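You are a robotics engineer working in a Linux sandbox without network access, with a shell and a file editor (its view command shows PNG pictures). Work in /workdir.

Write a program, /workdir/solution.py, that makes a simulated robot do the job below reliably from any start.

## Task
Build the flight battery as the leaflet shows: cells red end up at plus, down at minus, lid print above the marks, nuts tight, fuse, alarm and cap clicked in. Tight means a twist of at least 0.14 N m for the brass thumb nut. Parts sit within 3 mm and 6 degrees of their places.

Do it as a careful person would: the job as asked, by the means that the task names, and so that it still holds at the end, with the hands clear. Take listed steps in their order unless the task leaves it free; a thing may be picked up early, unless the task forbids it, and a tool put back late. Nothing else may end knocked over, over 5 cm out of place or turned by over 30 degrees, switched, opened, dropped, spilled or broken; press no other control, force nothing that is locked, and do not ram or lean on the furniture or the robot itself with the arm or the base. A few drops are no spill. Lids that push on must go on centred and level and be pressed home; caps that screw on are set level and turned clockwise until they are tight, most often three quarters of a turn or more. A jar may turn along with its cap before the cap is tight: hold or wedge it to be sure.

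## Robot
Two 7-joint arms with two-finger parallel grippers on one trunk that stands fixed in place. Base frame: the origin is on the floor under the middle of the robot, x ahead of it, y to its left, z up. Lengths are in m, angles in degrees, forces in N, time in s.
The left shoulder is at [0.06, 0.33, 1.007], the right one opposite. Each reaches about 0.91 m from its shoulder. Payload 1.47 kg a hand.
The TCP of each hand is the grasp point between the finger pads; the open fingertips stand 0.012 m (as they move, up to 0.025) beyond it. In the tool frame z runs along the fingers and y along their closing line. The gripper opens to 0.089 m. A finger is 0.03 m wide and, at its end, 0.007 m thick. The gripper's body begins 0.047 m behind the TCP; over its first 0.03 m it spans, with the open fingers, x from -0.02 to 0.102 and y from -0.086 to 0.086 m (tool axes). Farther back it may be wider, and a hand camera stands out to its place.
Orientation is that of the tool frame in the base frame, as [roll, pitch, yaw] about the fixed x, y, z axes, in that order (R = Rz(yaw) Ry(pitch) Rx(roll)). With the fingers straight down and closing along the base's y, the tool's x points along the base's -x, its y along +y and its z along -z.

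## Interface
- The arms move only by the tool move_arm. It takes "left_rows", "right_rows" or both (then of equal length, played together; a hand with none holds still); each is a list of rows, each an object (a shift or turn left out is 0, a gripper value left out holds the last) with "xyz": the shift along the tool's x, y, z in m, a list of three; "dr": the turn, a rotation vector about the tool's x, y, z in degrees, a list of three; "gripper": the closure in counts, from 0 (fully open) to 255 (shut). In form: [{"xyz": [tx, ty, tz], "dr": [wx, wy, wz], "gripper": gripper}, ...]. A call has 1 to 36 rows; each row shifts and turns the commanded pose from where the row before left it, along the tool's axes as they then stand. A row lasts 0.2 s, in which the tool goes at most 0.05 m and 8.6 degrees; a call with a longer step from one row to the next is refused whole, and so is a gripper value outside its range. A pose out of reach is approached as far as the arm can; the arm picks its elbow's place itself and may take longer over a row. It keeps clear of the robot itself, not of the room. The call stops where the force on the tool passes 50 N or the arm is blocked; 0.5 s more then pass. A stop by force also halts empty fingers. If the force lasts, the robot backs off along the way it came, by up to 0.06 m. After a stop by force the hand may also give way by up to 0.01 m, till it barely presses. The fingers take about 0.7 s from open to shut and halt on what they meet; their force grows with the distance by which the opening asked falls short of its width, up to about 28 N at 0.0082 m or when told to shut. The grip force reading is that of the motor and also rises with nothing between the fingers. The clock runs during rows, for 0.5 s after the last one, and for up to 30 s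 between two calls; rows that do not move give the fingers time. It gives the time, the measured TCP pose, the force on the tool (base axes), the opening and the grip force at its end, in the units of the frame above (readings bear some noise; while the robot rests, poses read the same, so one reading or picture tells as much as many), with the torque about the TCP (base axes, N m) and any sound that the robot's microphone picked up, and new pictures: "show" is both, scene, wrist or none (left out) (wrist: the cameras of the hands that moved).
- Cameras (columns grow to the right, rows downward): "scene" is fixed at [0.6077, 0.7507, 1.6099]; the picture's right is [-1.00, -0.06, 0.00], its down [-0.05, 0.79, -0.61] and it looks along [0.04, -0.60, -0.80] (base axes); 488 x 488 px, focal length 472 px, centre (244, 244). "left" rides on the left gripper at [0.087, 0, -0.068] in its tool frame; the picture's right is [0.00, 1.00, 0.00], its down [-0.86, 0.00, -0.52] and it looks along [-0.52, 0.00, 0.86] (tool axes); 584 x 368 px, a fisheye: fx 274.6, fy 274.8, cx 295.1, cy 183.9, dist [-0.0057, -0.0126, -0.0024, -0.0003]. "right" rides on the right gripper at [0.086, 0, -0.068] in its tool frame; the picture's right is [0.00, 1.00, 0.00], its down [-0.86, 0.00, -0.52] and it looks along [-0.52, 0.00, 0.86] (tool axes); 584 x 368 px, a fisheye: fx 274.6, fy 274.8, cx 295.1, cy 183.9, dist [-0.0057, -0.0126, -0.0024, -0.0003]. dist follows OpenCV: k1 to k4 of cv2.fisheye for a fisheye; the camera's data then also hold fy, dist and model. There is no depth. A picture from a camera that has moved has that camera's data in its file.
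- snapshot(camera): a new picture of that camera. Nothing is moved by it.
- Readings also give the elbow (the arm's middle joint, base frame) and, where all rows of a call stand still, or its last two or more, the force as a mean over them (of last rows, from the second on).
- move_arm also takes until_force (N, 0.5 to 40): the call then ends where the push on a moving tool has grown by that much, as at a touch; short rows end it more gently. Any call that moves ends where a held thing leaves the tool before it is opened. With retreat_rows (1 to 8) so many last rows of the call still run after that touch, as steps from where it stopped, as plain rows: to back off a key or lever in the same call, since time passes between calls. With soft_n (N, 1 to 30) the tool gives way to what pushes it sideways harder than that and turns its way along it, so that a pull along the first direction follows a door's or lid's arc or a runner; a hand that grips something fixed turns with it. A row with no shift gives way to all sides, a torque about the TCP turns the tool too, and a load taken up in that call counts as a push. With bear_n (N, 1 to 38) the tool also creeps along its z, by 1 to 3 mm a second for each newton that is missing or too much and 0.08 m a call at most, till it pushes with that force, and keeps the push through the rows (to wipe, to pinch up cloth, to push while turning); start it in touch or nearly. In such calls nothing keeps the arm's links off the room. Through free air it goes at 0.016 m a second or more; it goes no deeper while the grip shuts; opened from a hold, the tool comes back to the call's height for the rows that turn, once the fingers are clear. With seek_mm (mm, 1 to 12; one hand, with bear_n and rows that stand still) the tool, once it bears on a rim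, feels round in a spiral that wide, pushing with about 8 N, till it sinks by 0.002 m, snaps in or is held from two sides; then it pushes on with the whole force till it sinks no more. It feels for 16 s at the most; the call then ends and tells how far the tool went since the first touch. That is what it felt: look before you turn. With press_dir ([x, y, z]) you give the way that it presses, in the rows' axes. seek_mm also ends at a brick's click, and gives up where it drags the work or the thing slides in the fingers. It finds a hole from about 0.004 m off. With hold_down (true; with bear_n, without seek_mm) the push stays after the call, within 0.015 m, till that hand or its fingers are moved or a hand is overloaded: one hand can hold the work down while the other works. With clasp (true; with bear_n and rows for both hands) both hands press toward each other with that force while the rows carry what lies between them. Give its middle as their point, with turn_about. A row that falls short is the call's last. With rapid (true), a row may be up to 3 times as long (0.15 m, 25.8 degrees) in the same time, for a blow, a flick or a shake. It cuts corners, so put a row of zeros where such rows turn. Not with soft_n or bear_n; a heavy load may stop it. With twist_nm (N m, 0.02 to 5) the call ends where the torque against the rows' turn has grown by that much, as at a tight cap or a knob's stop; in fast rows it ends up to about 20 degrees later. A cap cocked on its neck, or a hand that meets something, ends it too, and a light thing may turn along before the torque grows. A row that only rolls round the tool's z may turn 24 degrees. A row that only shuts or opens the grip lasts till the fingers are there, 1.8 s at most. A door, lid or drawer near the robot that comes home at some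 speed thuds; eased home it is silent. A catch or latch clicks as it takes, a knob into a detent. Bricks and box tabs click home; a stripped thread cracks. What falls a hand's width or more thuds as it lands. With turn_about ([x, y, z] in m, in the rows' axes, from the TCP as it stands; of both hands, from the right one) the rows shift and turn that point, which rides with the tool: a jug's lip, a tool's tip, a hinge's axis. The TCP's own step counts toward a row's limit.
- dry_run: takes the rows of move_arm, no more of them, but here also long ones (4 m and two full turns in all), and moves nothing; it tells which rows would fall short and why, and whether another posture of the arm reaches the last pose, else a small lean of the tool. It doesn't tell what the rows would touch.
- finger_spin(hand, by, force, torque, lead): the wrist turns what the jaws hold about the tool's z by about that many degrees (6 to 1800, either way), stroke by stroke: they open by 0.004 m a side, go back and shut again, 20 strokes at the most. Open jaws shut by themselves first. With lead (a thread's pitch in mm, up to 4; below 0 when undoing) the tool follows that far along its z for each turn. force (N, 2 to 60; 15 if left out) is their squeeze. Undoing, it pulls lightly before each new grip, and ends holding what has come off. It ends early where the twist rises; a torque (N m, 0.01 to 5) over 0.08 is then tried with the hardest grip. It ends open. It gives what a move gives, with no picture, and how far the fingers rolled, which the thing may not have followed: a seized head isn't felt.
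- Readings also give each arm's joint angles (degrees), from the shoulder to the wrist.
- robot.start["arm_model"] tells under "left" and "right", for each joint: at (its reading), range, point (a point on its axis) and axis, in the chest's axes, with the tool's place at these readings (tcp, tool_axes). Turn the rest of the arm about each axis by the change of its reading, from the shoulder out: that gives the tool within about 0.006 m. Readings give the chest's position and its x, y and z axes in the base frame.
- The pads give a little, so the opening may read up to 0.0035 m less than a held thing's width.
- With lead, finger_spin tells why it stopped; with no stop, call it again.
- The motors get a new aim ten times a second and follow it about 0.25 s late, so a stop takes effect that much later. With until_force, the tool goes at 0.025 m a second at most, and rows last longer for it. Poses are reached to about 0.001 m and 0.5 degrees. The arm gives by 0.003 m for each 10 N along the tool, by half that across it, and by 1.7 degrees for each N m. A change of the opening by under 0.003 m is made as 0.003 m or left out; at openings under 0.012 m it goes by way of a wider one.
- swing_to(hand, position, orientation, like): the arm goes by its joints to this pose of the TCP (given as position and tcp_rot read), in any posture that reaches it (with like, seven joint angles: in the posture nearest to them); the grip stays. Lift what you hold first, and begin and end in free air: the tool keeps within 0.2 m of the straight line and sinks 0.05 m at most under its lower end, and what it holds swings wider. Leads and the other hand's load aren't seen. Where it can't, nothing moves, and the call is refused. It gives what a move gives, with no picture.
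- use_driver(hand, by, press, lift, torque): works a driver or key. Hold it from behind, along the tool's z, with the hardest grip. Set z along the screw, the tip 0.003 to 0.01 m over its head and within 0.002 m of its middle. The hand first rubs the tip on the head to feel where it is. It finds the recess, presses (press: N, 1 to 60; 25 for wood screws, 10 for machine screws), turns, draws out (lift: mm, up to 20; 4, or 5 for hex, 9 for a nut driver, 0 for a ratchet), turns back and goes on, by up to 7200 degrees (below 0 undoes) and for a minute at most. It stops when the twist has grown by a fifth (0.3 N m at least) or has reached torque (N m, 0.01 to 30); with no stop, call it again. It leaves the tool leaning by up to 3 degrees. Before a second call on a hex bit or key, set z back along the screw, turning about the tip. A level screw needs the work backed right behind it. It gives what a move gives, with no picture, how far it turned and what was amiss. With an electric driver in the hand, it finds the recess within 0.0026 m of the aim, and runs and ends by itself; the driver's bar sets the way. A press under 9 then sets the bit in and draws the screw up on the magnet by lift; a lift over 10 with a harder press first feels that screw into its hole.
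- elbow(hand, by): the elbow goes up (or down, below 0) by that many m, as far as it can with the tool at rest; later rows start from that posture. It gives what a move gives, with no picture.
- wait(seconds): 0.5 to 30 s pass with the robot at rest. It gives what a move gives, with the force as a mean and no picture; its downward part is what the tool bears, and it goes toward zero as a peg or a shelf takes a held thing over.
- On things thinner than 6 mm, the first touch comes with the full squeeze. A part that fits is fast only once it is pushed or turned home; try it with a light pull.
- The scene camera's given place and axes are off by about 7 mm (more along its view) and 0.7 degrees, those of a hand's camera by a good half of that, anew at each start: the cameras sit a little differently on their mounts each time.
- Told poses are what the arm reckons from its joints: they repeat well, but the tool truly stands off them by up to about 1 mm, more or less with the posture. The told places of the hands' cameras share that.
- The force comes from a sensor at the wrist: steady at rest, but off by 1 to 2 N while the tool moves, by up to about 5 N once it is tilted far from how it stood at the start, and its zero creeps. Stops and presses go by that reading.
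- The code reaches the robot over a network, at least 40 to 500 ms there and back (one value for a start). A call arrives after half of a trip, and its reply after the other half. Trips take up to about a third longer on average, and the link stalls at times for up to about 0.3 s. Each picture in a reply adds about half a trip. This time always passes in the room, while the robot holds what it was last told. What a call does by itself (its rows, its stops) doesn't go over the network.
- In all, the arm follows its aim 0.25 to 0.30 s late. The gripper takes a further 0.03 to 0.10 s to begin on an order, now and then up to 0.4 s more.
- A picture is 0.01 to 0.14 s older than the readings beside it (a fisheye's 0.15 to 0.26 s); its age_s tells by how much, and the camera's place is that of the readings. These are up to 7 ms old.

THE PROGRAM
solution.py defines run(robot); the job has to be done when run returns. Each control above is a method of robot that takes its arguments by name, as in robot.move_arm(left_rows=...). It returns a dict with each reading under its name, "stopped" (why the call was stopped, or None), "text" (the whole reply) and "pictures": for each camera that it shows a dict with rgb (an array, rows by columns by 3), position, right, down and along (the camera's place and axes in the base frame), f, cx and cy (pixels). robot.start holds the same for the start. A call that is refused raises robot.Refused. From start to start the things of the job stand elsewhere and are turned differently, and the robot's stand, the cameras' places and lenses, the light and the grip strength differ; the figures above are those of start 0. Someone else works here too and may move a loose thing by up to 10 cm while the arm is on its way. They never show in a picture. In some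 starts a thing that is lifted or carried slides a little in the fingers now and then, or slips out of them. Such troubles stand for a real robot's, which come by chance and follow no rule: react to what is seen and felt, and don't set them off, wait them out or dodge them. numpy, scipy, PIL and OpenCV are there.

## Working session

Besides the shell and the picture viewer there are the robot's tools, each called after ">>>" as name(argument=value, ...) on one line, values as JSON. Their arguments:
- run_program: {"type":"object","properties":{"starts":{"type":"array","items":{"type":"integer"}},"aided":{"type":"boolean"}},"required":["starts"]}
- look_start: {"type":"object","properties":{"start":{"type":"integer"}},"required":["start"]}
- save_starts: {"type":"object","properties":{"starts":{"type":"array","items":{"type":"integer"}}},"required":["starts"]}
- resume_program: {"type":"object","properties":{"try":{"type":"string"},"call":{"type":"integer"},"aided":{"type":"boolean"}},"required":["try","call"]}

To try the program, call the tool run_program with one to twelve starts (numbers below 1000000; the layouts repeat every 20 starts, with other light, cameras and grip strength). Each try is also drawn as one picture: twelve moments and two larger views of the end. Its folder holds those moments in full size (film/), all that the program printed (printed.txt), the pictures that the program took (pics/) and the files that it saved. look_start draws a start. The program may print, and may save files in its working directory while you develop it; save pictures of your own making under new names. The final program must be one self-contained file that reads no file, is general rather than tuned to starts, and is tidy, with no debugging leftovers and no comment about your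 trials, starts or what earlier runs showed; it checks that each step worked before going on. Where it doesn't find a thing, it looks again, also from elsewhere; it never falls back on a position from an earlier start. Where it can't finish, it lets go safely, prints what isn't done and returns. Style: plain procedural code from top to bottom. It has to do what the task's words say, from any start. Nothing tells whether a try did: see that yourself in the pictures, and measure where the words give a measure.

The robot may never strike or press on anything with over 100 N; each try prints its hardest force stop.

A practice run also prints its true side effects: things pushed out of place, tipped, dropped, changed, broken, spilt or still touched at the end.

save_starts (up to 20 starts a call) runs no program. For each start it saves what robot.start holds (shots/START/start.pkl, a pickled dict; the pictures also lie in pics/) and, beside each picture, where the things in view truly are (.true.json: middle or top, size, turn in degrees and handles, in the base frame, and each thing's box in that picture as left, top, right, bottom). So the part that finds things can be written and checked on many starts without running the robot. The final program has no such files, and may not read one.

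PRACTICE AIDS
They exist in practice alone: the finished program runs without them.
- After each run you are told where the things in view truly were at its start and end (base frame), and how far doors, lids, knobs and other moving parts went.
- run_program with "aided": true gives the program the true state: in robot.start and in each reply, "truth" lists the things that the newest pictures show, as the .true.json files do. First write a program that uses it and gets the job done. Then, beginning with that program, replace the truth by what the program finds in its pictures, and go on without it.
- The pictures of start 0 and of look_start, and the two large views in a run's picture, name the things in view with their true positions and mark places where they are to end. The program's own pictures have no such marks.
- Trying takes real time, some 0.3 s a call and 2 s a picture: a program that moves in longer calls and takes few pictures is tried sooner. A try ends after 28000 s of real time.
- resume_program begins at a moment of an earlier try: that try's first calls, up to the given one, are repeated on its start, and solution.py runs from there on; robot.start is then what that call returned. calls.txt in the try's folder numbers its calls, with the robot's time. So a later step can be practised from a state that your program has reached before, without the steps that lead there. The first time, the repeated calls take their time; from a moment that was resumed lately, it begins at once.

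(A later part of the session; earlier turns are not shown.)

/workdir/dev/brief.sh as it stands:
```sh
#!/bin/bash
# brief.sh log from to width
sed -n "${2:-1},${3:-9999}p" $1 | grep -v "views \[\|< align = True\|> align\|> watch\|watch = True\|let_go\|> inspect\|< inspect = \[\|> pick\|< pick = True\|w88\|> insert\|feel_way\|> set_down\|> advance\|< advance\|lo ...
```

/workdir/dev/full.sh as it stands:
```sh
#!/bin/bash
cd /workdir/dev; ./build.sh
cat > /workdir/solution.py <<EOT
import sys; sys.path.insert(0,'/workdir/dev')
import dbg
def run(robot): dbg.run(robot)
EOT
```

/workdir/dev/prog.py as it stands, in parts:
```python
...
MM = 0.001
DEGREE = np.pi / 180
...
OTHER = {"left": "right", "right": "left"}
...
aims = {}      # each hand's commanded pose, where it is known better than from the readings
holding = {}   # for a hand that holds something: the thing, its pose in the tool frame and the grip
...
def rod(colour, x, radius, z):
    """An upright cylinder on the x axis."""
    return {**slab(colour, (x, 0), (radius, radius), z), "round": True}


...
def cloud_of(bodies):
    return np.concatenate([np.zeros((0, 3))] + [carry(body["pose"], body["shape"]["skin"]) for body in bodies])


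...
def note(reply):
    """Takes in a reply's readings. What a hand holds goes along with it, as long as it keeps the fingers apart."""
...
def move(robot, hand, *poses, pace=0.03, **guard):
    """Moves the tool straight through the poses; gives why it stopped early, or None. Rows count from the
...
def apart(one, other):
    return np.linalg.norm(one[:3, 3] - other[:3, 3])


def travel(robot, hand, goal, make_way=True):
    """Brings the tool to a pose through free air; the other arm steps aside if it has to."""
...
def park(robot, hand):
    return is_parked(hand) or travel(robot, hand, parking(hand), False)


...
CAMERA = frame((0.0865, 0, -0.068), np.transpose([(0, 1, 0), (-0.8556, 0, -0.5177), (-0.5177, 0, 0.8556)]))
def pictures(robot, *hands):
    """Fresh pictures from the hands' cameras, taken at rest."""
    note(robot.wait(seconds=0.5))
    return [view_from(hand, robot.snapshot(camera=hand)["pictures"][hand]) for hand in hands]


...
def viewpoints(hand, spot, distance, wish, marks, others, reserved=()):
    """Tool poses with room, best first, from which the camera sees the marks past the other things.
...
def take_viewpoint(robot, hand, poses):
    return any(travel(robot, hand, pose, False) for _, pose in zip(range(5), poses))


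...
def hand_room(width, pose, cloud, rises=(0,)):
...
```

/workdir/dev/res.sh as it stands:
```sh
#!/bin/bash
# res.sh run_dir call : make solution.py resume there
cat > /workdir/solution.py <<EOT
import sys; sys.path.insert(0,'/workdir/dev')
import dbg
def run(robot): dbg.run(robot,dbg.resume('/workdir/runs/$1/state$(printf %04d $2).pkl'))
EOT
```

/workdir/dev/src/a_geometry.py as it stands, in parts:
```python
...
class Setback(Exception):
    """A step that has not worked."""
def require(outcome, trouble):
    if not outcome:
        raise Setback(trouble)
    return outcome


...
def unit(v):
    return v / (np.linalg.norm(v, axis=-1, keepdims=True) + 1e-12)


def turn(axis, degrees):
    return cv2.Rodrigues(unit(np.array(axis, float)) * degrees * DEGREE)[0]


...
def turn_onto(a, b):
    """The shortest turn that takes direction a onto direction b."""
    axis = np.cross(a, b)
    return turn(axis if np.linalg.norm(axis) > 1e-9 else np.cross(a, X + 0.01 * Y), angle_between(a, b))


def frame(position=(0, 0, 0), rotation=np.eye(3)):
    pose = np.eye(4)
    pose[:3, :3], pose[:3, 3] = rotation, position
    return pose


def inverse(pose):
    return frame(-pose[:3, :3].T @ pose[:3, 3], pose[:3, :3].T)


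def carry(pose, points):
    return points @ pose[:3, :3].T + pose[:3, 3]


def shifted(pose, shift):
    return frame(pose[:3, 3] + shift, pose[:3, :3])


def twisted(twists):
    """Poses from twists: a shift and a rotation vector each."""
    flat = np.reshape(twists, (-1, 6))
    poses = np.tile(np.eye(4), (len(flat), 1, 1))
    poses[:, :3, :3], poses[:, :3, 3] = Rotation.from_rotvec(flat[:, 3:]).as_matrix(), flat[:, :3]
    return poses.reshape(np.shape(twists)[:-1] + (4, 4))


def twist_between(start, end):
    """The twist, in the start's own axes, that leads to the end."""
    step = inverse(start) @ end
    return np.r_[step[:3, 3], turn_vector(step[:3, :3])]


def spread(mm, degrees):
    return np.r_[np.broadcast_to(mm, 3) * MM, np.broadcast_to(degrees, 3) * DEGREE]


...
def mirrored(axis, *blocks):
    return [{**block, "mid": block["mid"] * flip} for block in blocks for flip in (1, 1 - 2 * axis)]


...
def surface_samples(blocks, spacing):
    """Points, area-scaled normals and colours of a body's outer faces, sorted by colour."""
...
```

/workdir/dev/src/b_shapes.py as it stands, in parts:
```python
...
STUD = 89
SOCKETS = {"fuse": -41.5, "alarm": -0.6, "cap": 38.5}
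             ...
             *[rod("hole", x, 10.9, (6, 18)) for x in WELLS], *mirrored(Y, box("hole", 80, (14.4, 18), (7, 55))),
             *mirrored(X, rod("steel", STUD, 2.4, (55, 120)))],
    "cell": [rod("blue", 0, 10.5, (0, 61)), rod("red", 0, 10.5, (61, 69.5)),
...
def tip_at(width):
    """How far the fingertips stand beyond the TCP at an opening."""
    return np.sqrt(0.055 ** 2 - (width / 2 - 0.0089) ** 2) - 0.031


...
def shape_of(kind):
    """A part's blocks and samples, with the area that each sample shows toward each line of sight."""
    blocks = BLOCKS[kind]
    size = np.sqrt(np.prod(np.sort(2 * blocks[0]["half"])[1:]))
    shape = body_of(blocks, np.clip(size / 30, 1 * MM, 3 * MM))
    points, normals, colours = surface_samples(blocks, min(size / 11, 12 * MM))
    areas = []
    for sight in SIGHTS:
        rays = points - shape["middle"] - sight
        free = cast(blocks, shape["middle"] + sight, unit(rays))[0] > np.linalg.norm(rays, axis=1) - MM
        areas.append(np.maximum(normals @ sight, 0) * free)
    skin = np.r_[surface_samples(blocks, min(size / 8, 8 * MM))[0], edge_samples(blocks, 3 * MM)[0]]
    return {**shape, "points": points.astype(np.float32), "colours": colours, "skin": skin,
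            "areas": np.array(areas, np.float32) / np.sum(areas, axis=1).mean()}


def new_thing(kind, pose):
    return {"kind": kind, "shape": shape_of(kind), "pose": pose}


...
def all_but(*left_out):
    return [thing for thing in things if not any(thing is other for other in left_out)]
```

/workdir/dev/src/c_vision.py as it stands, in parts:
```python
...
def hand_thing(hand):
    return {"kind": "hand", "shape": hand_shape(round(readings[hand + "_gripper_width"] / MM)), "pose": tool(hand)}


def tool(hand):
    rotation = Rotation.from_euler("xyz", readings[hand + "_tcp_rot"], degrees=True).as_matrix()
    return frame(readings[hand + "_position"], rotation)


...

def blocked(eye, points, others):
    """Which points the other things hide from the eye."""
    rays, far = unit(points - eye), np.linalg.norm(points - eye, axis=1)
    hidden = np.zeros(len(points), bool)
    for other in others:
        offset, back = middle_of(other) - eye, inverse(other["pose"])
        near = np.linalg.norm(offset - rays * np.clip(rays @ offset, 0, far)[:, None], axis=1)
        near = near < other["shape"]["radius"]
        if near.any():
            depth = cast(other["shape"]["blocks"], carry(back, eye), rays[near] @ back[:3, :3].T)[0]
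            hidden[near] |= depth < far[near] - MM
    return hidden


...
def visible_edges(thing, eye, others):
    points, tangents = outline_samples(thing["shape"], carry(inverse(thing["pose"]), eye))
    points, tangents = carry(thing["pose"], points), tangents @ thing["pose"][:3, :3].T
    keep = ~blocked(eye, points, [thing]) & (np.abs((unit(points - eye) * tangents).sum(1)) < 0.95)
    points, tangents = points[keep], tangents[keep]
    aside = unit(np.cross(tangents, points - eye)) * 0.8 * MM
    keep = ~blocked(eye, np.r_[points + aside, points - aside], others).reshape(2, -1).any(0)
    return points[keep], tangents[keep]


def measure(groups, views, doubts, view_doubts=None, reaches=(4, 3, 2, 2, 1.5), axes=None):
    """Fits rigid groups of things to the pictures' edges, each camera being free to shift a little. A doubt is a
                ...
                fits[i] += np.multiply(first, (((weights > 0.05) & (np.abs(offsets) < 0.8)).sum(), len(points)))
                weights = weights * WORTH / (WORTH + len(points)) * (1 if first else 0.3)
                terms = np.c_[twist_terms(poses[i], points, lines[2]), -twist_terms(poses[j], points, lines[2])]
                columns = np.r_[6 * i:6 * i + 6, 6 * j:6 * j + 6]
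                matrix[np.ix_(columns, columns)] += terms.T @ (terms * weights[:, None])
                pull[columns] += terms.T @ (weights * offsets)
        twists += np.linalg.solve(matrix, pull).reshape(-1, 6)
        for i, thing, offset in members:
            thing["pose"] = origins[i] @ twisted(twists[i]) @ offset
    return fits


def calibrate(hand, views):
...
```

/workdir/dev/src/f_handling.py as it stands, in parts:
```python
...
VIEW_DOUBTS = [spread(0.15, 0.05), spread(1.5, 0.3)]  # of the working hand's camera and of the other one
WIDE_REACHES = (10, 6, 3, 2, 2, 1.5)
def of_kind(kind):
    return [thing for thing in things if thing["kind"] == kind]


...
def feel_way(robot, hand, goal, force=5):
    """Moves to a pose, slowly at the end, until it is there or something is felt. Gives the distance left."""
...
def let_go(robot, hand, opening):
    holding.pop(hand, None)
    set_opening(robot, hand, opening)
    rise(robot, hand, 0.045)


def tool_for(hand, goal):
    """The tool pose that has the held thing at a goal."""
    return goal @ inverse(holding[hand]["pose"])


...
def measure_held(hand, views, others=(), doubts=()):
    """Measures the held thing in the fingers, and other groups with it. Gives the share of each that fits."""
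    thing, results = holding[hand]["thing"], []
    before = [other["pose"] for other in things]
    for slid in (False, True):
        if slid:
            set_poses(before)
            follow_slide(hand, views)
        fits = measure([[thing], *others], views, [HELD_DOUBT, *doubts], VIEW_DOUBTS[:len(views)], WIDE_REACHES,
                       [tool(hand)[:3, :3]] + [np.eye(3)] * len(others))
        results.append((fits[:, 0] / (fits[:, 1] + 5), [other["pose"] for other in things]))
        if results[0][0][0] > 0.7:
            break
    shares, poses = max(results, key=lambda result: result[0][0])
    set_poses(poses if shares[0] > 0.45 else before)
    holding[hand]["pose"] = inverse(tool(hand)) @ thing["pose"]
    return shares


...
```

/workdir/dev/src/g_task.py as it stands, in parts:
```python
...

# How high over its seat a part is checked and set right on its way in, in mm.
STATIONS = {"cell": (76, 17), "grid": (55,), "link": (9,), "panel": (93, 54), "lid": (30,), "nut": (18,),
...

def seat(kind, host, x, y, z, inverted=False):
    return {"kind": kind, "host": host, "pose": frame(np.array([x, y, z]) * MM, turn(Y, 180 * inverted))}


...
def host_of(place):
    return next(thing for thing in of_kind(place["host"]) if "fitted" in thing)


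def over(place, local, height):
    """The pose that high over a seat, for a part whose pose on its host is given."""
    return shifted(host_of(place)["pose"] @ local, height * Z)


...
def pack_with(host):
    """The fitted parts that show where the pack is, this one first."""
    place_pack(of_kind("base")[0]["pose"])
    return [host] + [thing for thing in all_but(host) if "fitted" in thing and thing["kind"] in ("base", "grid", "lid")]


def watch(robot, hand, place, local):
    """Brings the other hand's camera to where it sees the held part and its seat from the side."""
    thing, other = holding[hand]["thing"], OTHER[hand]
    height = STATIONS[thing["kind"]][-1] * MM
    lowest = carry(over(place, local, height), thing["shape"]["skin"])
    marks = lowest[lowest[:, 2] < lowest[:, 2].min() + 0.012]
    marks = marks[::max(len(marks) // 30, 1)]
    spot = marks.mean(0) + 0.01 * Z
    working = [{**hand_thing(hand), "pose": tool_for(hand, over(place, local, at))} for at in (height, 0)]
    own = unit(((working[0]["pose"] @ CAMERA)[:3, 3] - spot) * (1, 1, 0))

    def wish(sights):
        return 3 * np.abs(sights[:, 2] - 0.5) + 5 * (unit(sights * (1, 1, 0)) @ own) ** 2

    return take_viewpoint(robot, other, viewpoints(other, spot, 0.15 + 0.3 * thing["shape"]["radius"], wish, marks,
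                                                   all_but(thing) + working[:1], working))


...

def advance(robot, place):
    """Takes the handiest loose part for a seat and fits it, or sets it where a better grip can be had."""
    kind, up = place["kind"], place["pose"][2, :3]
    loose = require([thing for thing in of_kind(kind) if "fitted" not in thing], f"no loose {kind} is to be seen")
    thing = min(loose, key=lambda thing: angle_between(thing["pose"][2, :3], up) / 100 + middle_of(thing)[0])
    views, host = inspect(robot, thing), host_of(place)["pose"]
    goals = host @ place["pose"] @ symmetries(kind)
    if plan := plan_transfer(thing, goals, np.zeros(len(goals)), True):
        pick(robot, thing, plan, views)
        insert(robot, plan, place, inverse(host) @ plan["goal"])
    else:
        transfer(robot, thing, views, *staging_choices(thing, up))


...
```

>>> resume_program(try="012_start0", call=1112)

```text
start 0: the program ran to its end; ended at 1723 s after 53 calls; force stops 0; side effects: pack nut0 is still touched; picture: runs/015_start0/film.png
truly, at the start (base frame, m): pack base middle [0.683, 0.018, 0.8], turned -68.0 degrees; blue cell middle [0.625, 0.528, 0.775], turned 42.0 degrees; blue cell middle [0.558, 0.271, 0.783], turned -96.0 degrees; blue cell middle [0.623, 0.264, 0.783], turned -96.0 degrees; blue cell middle [0.629, 0.324, 0.783], turned -96.0 degrees; blue cell middle [0.552, 0.211, 0.783], turned -96.0 degrees; blue cell middle [0.617, 0.205, 0.783], turned -96.0 degrees; side panel middle [0.713, 0.255, 0.793], turned -96.0 degrees; side panel middle [0.783, 0.249, 0.793], turned -96.0 degrees; cell grid middle [0.74, -0.294, 0.76], turned -92.0 degrees; copper link middle [0.699, -0.125, 0.748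], turned -2.0 degrees; copper link middle [0.52, 0.017, 0.748], turned 70.0 degrees; copper link middle [0.495, -0.24, 0.748], turned 99.0 degrees; pack lid middle [0.854, -0.308, 0.756], turned 111.0 degrees; brass thumb nut middle [0.605, -0.338, 0.755], turned -132.0 degrees; brass thumb nut middle [0.546, -0.423, 0.75], turned -2.0 degrees
truly, at the end (base frame, m): pack base middle [0.603, -0.001, 0.8], turned -88.0 degrees; side panel middle [0.619, -0.002, 0.791], turned -88.0 degrees; side panel middle [0.587, -0.003, 0.791], turned -88.0 degrees; cell grid middle [0.604, -0.002, 0.823], turned 92.0 degrees; pack lid middle [0.603, -0.002, 0.846], turned -88.0 degrees; brass thumb nut middle [0.607, 0.088, 0.866], turned -73.0 degrees; brass thumb nut middle [0.546, -0.423, 0.75], turned -2.0 degrees; blade fuse middle [0.651, -0.381, 0.752], turned 94.0 degrees; voltage alarm middle [0.683, -0.233, 0.755], turned 130.0 degrees; dust cap middle [0.674, -0.279, 0.754], turned -117.0 degrees; cell rack middle [0.676, 0.259, 0.755], turned -96.0 degrees; leaflet middle [1.017, 0.052, 0.873], turned -100.0 degrees; fittings board middle [0.691, -0.292, 0.748], turned -92.0 degrees
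```

```bash
cd /workdir/dev; grep -v "misfit\|align\|views" ../runs/015_start0/log.txt | cut -c1-400
```

```text
1112 1617 > offer(right seat(nut [-89.   0.  12.]) P[-89.   0.  12.] z[-0.  0.  1.] x[0.26 0.97 0.  ])
1114 1623  > watch(right seat(nut [-89.   0.  12.]) P[-89.   0.  12.] z[-0.  0.  1.] x[0.26 0.97 0.  ])
1116 1634  < watch = True 5s
1119 1635   measure#1 measure_held nut 138/214 d[ 0.02 -0.3  -6.69] r[0.3 1.8 0. ]; lid 715/866 d[ 0.19  0.27 -0.39] r[ 0.  -0.1  0.1]
1119 1635   < follow_slide(right) = None 
1119 1635   measure#2 measure_held nut 186/232 d[ 1.18 -0.08 -0.15] r[-0.7 -2.1  0. ]; lid 745/867 d[ 0.22  0.53 -0.66] r[ 0.  -0.   0.1]
1123 1639   measure#3 measure_held nut 177/221 d[ 0.29 -0.19 -0.43] r[-0.5 -1.3  0. ]; lid 753/869 d[-0.04 -0.26 -0.66] r[-0.  -0.1  0. ]
1125 1640  . move_arm right [602.6  88.2 904.4] F [-0.8, -0.7, -0.1] T [0.12, -0.11, 0.02] w19.9  
1125 1641 < offer = [right,left] 6s
1128 1642  measure#4 measure_held nut 171/225 d[ 0.28 -0.01  0.07] r[-0.2 -0.7 -0. ]; lid 727/863 d[ 0.08  0.04 -0.71] r[-0.  -0.1 -0. ]
1129 1644 inhand P[-3.1  0.1 38.4] z[-0.02  0.01 -1.  ] x[-1.    0.    0.02] [  36.6   48.5    2.4   56.7   -2.8   74.  -126.4]
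1131 1646 . move_arm right [605.9  87.9 896.4] F [-0.7, -0.6, 0.5] T [0.17, -0.1, 0.01] w19.9 stopped in row 17 (right hand): TOUCH 
1131 1650 RESULT 3 0 10.8
1134 1652 . move_arm right [603.   91.5 896.3] F [-0.6, -0.6, 0.7] T [0.12, -0.11, 0.02] w19.9 stopped in row 18 (right hand): TOUCH 
1134 1656 RESULT 0 3 10.7
1137 1658 . move_arm right [603.9  87.8 889.2] F [-0.5, -1.1, 0.1] T [0.15, -0.11, 0.02] w19.9 stopped in row 31 (right hand): TOUCH 
1137 1665 RESULT 1.5 0 3.6
1140 1668 . move_arm right [602.6  90.4 896.9] F [-0.8, -0.8, 0.2] T [0.14, -0.14, 0.02] w19.9 stopped in row 16 (right hand): TOUCH 
1140 1672 RESULT 0 1.5 11.3
1143 1674 . move_arm right [602.2  87.3 889.6] F [-0.1, 1.5, 0.1] T [0.17, -0.15, 0.03] w19.9 stopped in row 28 (right hand): TOUCH 
1143 1680 RESULT 0 -1.5 4.0
1146 1683 . move_arm right [601.9  87.1 889.6] F [-0.7, -1.6, -0.1] T [0.06, -0.1, 0.0] w19.9 stopped in row 28 (right hand): TOUCH 
1146 1689 RESULT -1.5 0 4.0
1149 1691 . move_arm right [602.9  88.4 896.9] F [-0.8, -0.6, 0.7] T [0.12, -0.12, 0.01] w19.9 stopped in row 15 (right hand): TOUCH 
1149 1695 RESULT 0.7 0 11.3
1152 1697 . move_arm right [602.6  88.3 896.9] F [-0.8, -0.7, 0.8] T [0.13, -0.13, 0.01] w19.9 stopped in row 16 (right hand): TOUCH 
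1152 1701 RESULT 0 0 11.3
1158 1708 . move_arm right [606.1  91.2 896.7] F [-0.7, 0.0, 4.1] T [0.14, -0.13, 0.01] w19.6  
1158 1710 dz -0.19999999999997797 [ 42.1  49.5  -8.   56.3   5.7  73.  -49.8]
1159 1710 . move_arm right [605.9  91.4 896.6] F [-0.7, -0.6, 1.1] T [0.15, -0.13, 0.01] w19.6  
1159 1713 pull None
1160 1713 . move_arm right [606.1  89.9 896.9] F [-0.9, -1.1, 1.3] T [0.11, -0.12, 0.01] w19.6  
1161 1714 . move_arm right [609.7  87.6 895. ] F [0.9, -0.9, 3.0] T [0.13, -0.18, 0.01] w19.6  
1161 1717 dz -1.9000000000000128 [ 47.9  50.3 -19.7  57.   14.9  72.8  25.9]
1162 1717 . move_arm right [608.5  87.5 895.7] F [-0.8, -0.7, -0.3] T [0.12, -0.12, 0.01] w19.6  
1162 1720 pull None
1163 1720 . move_arm right [609.5  87.5 895.1] F [-0.6, -0.7, 0.9] T [0.15, -0.14, 0.01] w19.6 stopped in row 3 (right hand): TOUCH 
1165 1723 END real 89 cpu 8 mem 136
```

```bash
cd /workdir/dev
python3 - <<'EOF'
p='src/b_shapes.py'; s=open(p).read()
s=s.replace('''             *mirrored(X, rod("steel", STUD, 2.4, (55, 120)))],''','''             *mirrored(X, rod("steel", STUD, 2, (55, 106)), rod("steel", STUD, 2.4, (106, 119.5)))],
    "studs": mirrored(X, rod("steel", STUD, 2.4, (106, 119.5))),''')
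s=s.replace('''    points, normals, colours = surface_samples(blocks, min(size / 11, 12 * MM))''','''    points, normals, colours = surface_samples(blocks, min(size / 11, 12 * MM))''')
open(p,'w').write(s)
p='src/c_vision.py'; s=open(p).read()
s=s.replace("hidden[near] |= depth < far[near] - MM","hidden[near] |= depth < far[near] - slack").replace("def blocked(eye, points, others):","def blocked(eye, points, others, slack=MM):")
s=s.replace("np.r_[points + aside, points - aside], others)","np.r_[points + aside, points - aside], others, 3 * MM)")
s=s.replace('''            thing["pose"] = origins[i] @ twisted(twists[i]) @ offset
    return fits''','''            thing["pose"] = origins[i] @ twisted(twists[i]) @ offset
    for view, twist in zip(views, twists[len(groups):]):
        view["refined"] = view["camera"] @ twisted(twist)
    return fits''')
open(p,'w').write(s)
p='src/f_handling.py'; s=open(p).read()
s=s.replace('''        if results[0][0][0] > 0.7:
''','''        if results[0][0][0] > 0.72 and apart(thing["pose"], tool(hand) @ holding[hand]["pose"]) < 2 * MM:
''')
open(p,'w').write(s)
p='src/g_task.py'; s=open(p).read()
a=s.index('# How high over its seat'); b=s.index('def seat(')
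s=s[:a]+'''# How high over its seat a part is set right on its way in, in mm; the last is just over the rim that takes it.
STATIONS = {"cell": (76, 17), "grid": (55,), "link": (10,), "panel": (54,), "lid": (30,), "nut": (18,),
            "fuse": (13,), "alarm": (11,), "cap": (12,)}
THREAD = 4 * MM  # how high a nut stands when its thread begins to bite
PACK_DOUBT = spread((2, 2, 0.7), (0.1, 0.1, 1))


'''+s[b:]
a=s.index('def watch('); b=s.index('def advance')
s=s[:a]+'''def side_step(place):
    """Where a long part is held while it is set right, so that it does not hide the pack from its hand's camera."""
    across = host_of(place)["pose"][:3, 1]
    if place["kind"] == "panel":
        return across * place["pose"][1, 3]
    return across * np.sign(across[0]) * 0.04 * (place["kind"] in ("grid", "lid"))


def watch(robot, hand, place, local):
    """Brings the other hand's camera to where it sees the held part and its seat from the side."""
    thing, other = holding[hand]["thing"], OTHER[hand]
    height = STATIONS[thing["kind"]][-1] * MM
    lowest = carry(over(place, local, height), thing["shape"]["skin"])
    marks = lowest[lowest[:, 2] < lowest[:, 2].min() + 0.012]
    marks = marks[::max(len(marks) // 30, 1)]
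    spot, stand = marks.mean(0) + 0.01 * Z, tool_for(hand, over(place, local, height))
    working = [{**hand_thing(hand), "pose": shifted(stand, shift)} for shift in (side_step(place), 0 * Z, -height * Z)]
    own = unit(((stand @ CAMERA)[:3, 3] - spot) * (1, 1, 0))

    def wish(sights):
        return 3 * np.abs(sights[:, 2] - 0.5) + 5 * (unit(sights * (1, 1, 0)) @ own) ** 2

    return take_viewpoint(robot, other, viewpoints(other, spot, 0.15 + 0.3 * thing["shape"]["radius"], wish, marks,
                                                   all_but(thing) + working[:1], working))


def follow_studs(views):
    """Moves the pack by what the tips of its studs show, in pictures that have just been measured."""
    before = of_kind("base")[0]["pose"]
    studs, views = new_thing("studs", before), [{**view, "camera": view["refined"]} for view in views]
    (good, count), = measure([[studs]], views, [spread((0.7, 0.7, 0.1), 0.03)], [spread(0.02, 0.01)] * len(views), (3, 2, 2))
    for thing in things:
        if "fitted" in thing and good > 0.4 * count:
            thing["pose"] = studs["pose"] @ inverse(before) @ thing["pose"]


def misfit(thing, goal):
    """How far aside of a goal the worst corner of a thing is."""
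    corners = thing["shape"]["corners"]
    return np.linalg.norm((carry(thing["pose"], corners) - carry(goal, corners))[:, :2], axis=1).max()


def align(robot, hands, place, local, height):
    """Measures the held part against the pack, and moves it until it stands right at that height."""
    hand, kind = hands[0], place["kind"]
    thing, grip = holding[hand]["thing"], holding[hand]["grip"]
    for again in range(4):
        goal = shifted(over(place, local, height), side_step(place))
        if again and misfit(thing, goal) < 1.5 * MM:
            break
        require(not move(robot, hand, tool_for(hand, goal), pace=8 * MM), "the hand met something")
        views = pictures(robot, *hands)
        shares = measure_held(hand, views, [pack_with(host_of(place))], [PACK_DOUBT])
        require(shares[0] > 0.45, f"the {kind} is not to be seen in the fingers")
        require(shares[1] > 0.4, "the pack is not where it was")
        if kind in ("grid", "lid", "nut"):
            follow_studs(views)
        require(hand_room(grip["width"] + 2 * MM, tool_for(hand, over(place, local, 0)), cloud_of(all_but(thing))) > -MM,
                f"the {kind} has slid too far in the fingers")


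def offer(robot, hand, place, local):
    """Carries the held part to just over its seat. Gives the hands whose cameras watch it."""
    heights = np.array(STATIONS[place["kind"]]) * MM
    stand = tool_for(hand, shifted(over(place, local, heights[0]), side_step(place)))
    require(any(travel(robot, hand, shifted(stand, extra * Z)) for extra in (0.015, 0.035)),
            "there is no clear way to the pack")
    hands = (hand, OTHER[hand]) if watch(robot, hand, place, local) else (hand,)
    align(robot, hands, place, local, heights[0] + 0.012)
    if len(heights) > 1:
        move(robot, hand, tool_for(hand, over(place, local, heights[0])), pace=5 * MM)
        require(not move(robot, hand, tool_for(hand, over(place, local, heights[1])), pace=4 * MM, until_force=5),
                f"the {place['kind']} met something on its way in")
    return hands


def height_over(thing, place):
    return thing["pose"][2, 3] - over(place, place["pose"], 0)[2, 3]


def lower_in(robot, hands, place, local, rest):
    """Lowers the held part until it rests that high over its seat, trying a little aside where it meets a rim."""
    hand, height = hands[0], STATIONS[place["kind"]][-1] * MM
    for attempt in range(12):
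        if attempt % 2 == 0:
            align(robot, hands, place, local, height)
        aside = turn(Z, 137 * attempt) @ X * 0.45 * MM * np.sqrt(max(attempt - 1, 0) / 2)
        stand = shifted(tool_for(hand, over(place, local, height)), aside)
        move(robot, hand, stand, pace=8 * MM)
        move(robot, hand, shifted(stand, (rest - height - 3 * MM) * Z), pace=max(MM, height / 33), until_force=4)
        if height_over(holding[hand]["thing"], place) < rest + 2.5 * MM:
            return
        move(robot, hand, stand, pace=4 * MM)
    raise Setback(f"the {place['kind']} does not go in")


def check_seat(robot, hands, thing, place, rest=0.0):
    """Looks whether a part that has been let go rests that high over its seat."""
    views, pack = pictures(robot, *hands), pack_with(host_of(place))
    thing["pose"] = over(place, place["pose"], rest)
    fits = measure([[thing], pack], views, [spread(1.5, 2), PACK_DOUBT], VIEW_DOUBTS[:len(views)], WIDE_REACHES)
    middle = frame(thing["shape"]["middle"])
    error = twist_between(over(place, place["pose"], rest) @ middle, thing["pose"] @ middle)
    require(fits[0, 0] > 0.4 * fits[0, 1] and np.linalg.norm(error[:3]) < 3 * MM and np.linalg.norm(error[3:]) < 6 * DEGREE,
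            f"the {place['kind']} does not sit in its place")


def tighten(robot, hand, nut):
    """Spins a nut that stands on its stud down until it is tight."""
    park(robot, OTHER[hand])
    upright = turn_onto(tool(hand)[:3, 2], -Z) @ tool(hand)[:3, :3]
    stand = frame(nut["pose"][:3, 3] + (tip_at(0.02) + 5 * MM) * Z, upright)
    move(robot, hand, shifted(stand, 0.02 * Z), pace=0.01)
    require(feel_way(robot, hand, stand) < 2 * MM, "the fingers do not get round the nut")
    aims.pop(hand, None)
    for _ in range(4):
        reply = note(robot.finger_spin(hand=hand, by=1080, force=15, torque=0.2, lead=0.8))
        if reply["stopped"]:
            break
    raise SystemExit


def press_home(robot, hands, place, local):
    raise SystemExit


def insert(robot, plan, place, local):
    """Fits the held part and looks whether it sits."""
    hand, kind = plan["hand"], place["kind"]
    thing, hands, rest = holding[hand]["thing"], offer(robot, hand, place, local), THREAD * (kind == "nut")
    if kind in SOCKETS:
        press_home(robot, hands, place, local)
    else:
        lower_in(robot, hands, place, local, rest)
    let_go(robot, hand, plan["release"])
    check_seat(robot, hands, thing, place, rest)
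    if kind == "nut":
        tighten(robot, hand, thing)
    thing["fitted"] = place


'''+s[b:]
open(p,'w').write(s)
EOF
sed -i 's/-is_seated/check_seat/' trace.txt; sed -i 's/\\|> offer/\\|check_seat(\\|< check_seat\\|> offer/' brief.sh; ./build.sh; ./res.sh 012_start0 1036
```

```text
(no output)
```

>>> resume_program(try="012_start0", call=1036)

```text
start 0: the program ran to its end; ended at 1789 s after 81 calls; force stops 0; side effects: none; picture: runs/016_start0/film.png
truly, at the start (base frame, m): pack base middle [0.683, 0.018, 0.8], turned -68.0 degrees; blue cell middle [0.625, 0.528, 0.775], turned 42.0 degrees; blue cell middle [0.558, 0.271, 0.783], turned -96.0 degrees; blue cell middle [0.623, 0.264, 0.783], turned -96.0 degrees; blue cell middle [0.629, 0.324, 0.783], turned -96.0 degrees; blue cell middle [0.552, 0.211, 0.783], turned -96.0 degrees; blue cell middle [0.617, 0.205, 0.783], turned -96.0 degrees; side panel middle [0.713, 0.255, 0.793], turned -96.0 degrees; side panel middle [0.783, 0.249, 0.793], turned -96.0 degrees; cell grid middle [0.74, -0.294, 0.76], turned -92.0 degrees; copper link middle [0.699, -0.125, 0.748], turned -2.0 degrees; copper link middle [0.52, 0.017, 0.748], turned 70.0 degrees; copper link middle [0.495, -0.24, 0.748], turned 99.0 degrees; pack lid middle [0.854, -0.308, 0.756], turned 111.0 degrees; brass thumb nut middle [0.605, -0.338, 0.755], turned -132.0 degrees; brass thumb nut middle [0.546, -0.423, 0.75], turned -2.0 degrees
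truly, at the end (base frame, m): pack base middle [0.606, -0.002, 0.8], turned -90.0 degrees; side panel middle [0.622, -0.003, 0.791], turned -90.0 degrees; side panel middle [0.59, -0.002, 0.791], turned -90.0 degrees; cell grid middle [0.606, -0.002, 0.826], turned 90.0 degrees; pack lid middle [0.606, -0.001, 0.848], turned -90.0 degrees; brass thumb nut middle [0.606, 0.087, 0.855], turned -75.0 degrees; brass thumb nut middle [0.546, -0.423, 0.75], turned -2.0 degrees; blade fuse middle [0.651, -0.381, 0.752], turned 94.0 degrees; voltage alarm middle [0.683, -0.233, 0.755], turned 130.0 degrees; dust cap middle [0.674, -0.279, 0.754], turned -117.0 degrees; cell rack middle [0.676, 0.259, 0.755], turned -96.0 degrees; leaflet middle [1.017, 0.052, 0.873], turned -100.0 degrees; fittings board middle [0.691, -0.292, 0.748], turned -92.0 degrees
```

```bash
cd /workdir/dev; ./brief.sh ../runs/016_start0/log.txt 1 999 330 | grep -v "^ *[0-9]* [0-9]* \. \(left\|right\) .* w[0-9.]* $"
```

```text
1045 1527 measure#1 lid 420/519 d[0.5 -0.28 -0.08] r[0.2 -0.2 0.1]; base 189/249 d[-0.71 -0.59 -0.04] r[0.1 -0. 0.3]
1045 1527 measure#2 follow_studs studs 62/124 d[-0.29 -0.03 -0.01] r[-0. 0. -0.]
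1045 1527 < misfit 0.0022 
1049 1530 measure#3 lid 425/519 d[-0.07 -0.04 0.03] r[-0. -0.1 0.]; base 199/246 d[0.1 -0.04 0.12] r[0.1 -0. 0.1]
1049 1530 measure#4 follow_studs studs 64/124 d[-0.29 -0.04 -0.01] r[-0. 0. -0.]
1049 1530 < misfit 0.0007 
1053 1533 measure#5 lid 440/540 d[0.16 -0.07 -0.23] r[-0.1 -0.1 0.]; base 204/253 d[0.36 -0.26 0.05] r[0.1 -0. -0.1]
1053 1533 measure#6 follow_studs studs 63/124 d[-0.27 0.02 -0.01] r[-0. 0. -0.]
1053 1533 < misfit 0.0006 
1055 1536 . right [606.2 -6.6 860.9] F [-1.0,-0.9,0.5] w42.0 stopped in row 33 (right hand): TOUCH 
1055 1543 < height -0.0003 
1060 1547 measure#7 check_seat lid 598/702 d[0.27 0.31 -0.6] r[0.2 -0.4 0.1]; base 204/242 d[-0.23 0.32 0.34] r[0. -0. 0.1]
1060 1547 > fit_part(seat(nut [-89. 0. 12.]))
1074 1571 < plan_transfer(nut[607. -338.9 754.1] up[0. 0.01 1.] yaw-156.0) = plan(right c0.9 Y place lean 0 open 36/36) 
1078 1577 measure#8 pick nut 92/126 d[-1.31 0.88 -0.74] r[0.2 -1.1 0.]
1078 1577 measure#9 pick nut 396/527 d[-0.65 0.53 0.03] r[0.1 -0.1 0.]
1087 1595 REFUSED swing_to it found no way there; nothing moved
1087 1595 travel FAILED left P[487.2 140. 870.] z[0.87 -0.39 -0.31] x[0.28 -0.13 0.95]
1093 1608 measure#10 nut 174/243 d[1.15 0.25 0.32] r[0.2 1. -0.]; lid 683/795 d[0.74 0.59 -0.53] r[-0. 0. -0.1]
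1093 1608 < follow_slide(right) = None 
1093 1608 measure#11 nut 194/245 d[0.48 0.42 -0.12] r[-0.3 -0.9 0.]; lid 682/795 d[0.76 0.58 -0.54] r[-0. 0. -0.1]
1093 1608 measure#12 follow_studs studs 114/136 d[-0.43 -0.15 -0.03] r[-0. -0. 0.]
1093 1608 < misfit 0.0023 
1097 1611 measure#13 nut 190/241 d[0.5 0.01 -0.28] r[0. 0.2 0.]; lid 686/796 d[0.62 0.15 -0.74] r[-0. 0. 0.]
1097 1611 measure#14 follow_studs studs 105/132 d[-0.59 -0.18 -0.03] r[-0. -0. 0.]
1097 1611 < misfit 0.0001 
1101 1615 measure#15 nut 190/238 d[0.43 0.01 0.15] r[-0.1 -0.2 0.]; lid 657/779 d[0.65 0.13 -0.41] r[-0. 0. -0.]
1101 1615 measure#16 follow_studs studs 82/117 d[-0.34 -0.04 -0.02] r[-0. -0. 0.]
1101 1615 < misfit 0.0001 
1103 1616 . right [603.1 87.6 880.5] F [-0.4,-0.8,0.5] w19.9 stopped in row 16 (right hand): TOUCH 
1103 1620 < height 0.0040 
1108 1624 measure#17 check_seat nut 222/277 d[-0.3 0.24 -0.53] r[1.5 0.3 0.]; lid 693/788 d[-0.46 0.37 -0.72] r[-0. -0.1 0.2]
1108 1624 > tighten(right nut[606. 87.8 859.] up[-0.03 -0.01 1.] yaw-89.6)
1114 1636 . finger_spin right [605. 87.1 878.6] F [-0.9,-0.9,-0.1] w30.4 fingers rolled: 1080.0 | strokes: 7
1115 1696 . finger_spin right [606.2 86.5 875.7] F [-0.9,-0.8,0.0] w29.5 fingers rolled: 1010.0 | strokes: 7
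1116 1756 . finger_spin right [605.8 86.7 875.1] F [-0.9,-1.0,0.0] w29.5 the twist at the wrist rose to the torque asked for fingers rolled: 212.0 | strokes: 4 | stopped: 
1116 1789 exit
1116 1789 END real 211 cpu 15 mem 150
```

```bash
cd /workdir; ls dev dev/src; wc -l dev/src/*.py; ls runs
```

```text
dev:
__pycache__
a.png
b.png
brief.sh
build.sh
c.png
cache
cal6.pkl
colours.pkl
d.png
d1.py
d2.py
d3.py
d4.py
dbg.py
dims.py
fcal.pkl
finger.py
fitdims.py
full.sh
kin.py
lib.py
off.py
prog.py
res.sh
sheet.py
sheet0.png
sheet1.png
sheet2.png
sheet3.png
sheet4.png
show.py
src
t1.py
t10.py
t11.py
t12.py
t13.py
t14.py
t15.py
t16.py
t2.py
t3.py
t4.py
t5.py
t6.py
t7.py
t8.py
t9.py
trace.txt

dev/src:
a_geometry.py
b_shapes.py
c_vision.py
d_motion.py
e_grasps.py
f_handling.py
g_task.py
  245 dev/src/a_geometry.py
  126 dev/src/b_shapes.py
  475 dev/src/c_vision.py
  316 dev/src/d_motion.py
  187 dev/src/e_grasps.py
  229 dev/src/f_handling.py
  311 dev/src/g_task.py
 1889 total
002_start1
003_start0
004_start0
005_start0
005_start20
005_start40
006_start20
007_start100
007_start101
007_start102
007_start103
007_start104
007_start105
007_start106
007_start107
007_start108
007_start109
008_start110
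008_start111
008_start112
008_start113
008_start114
008_start115
008_start116
008_start117
008_start118
008_start119
009_start0
010_start0
011_start0
012_start0
013_start0
014_start0
015_start0
016_start0
```

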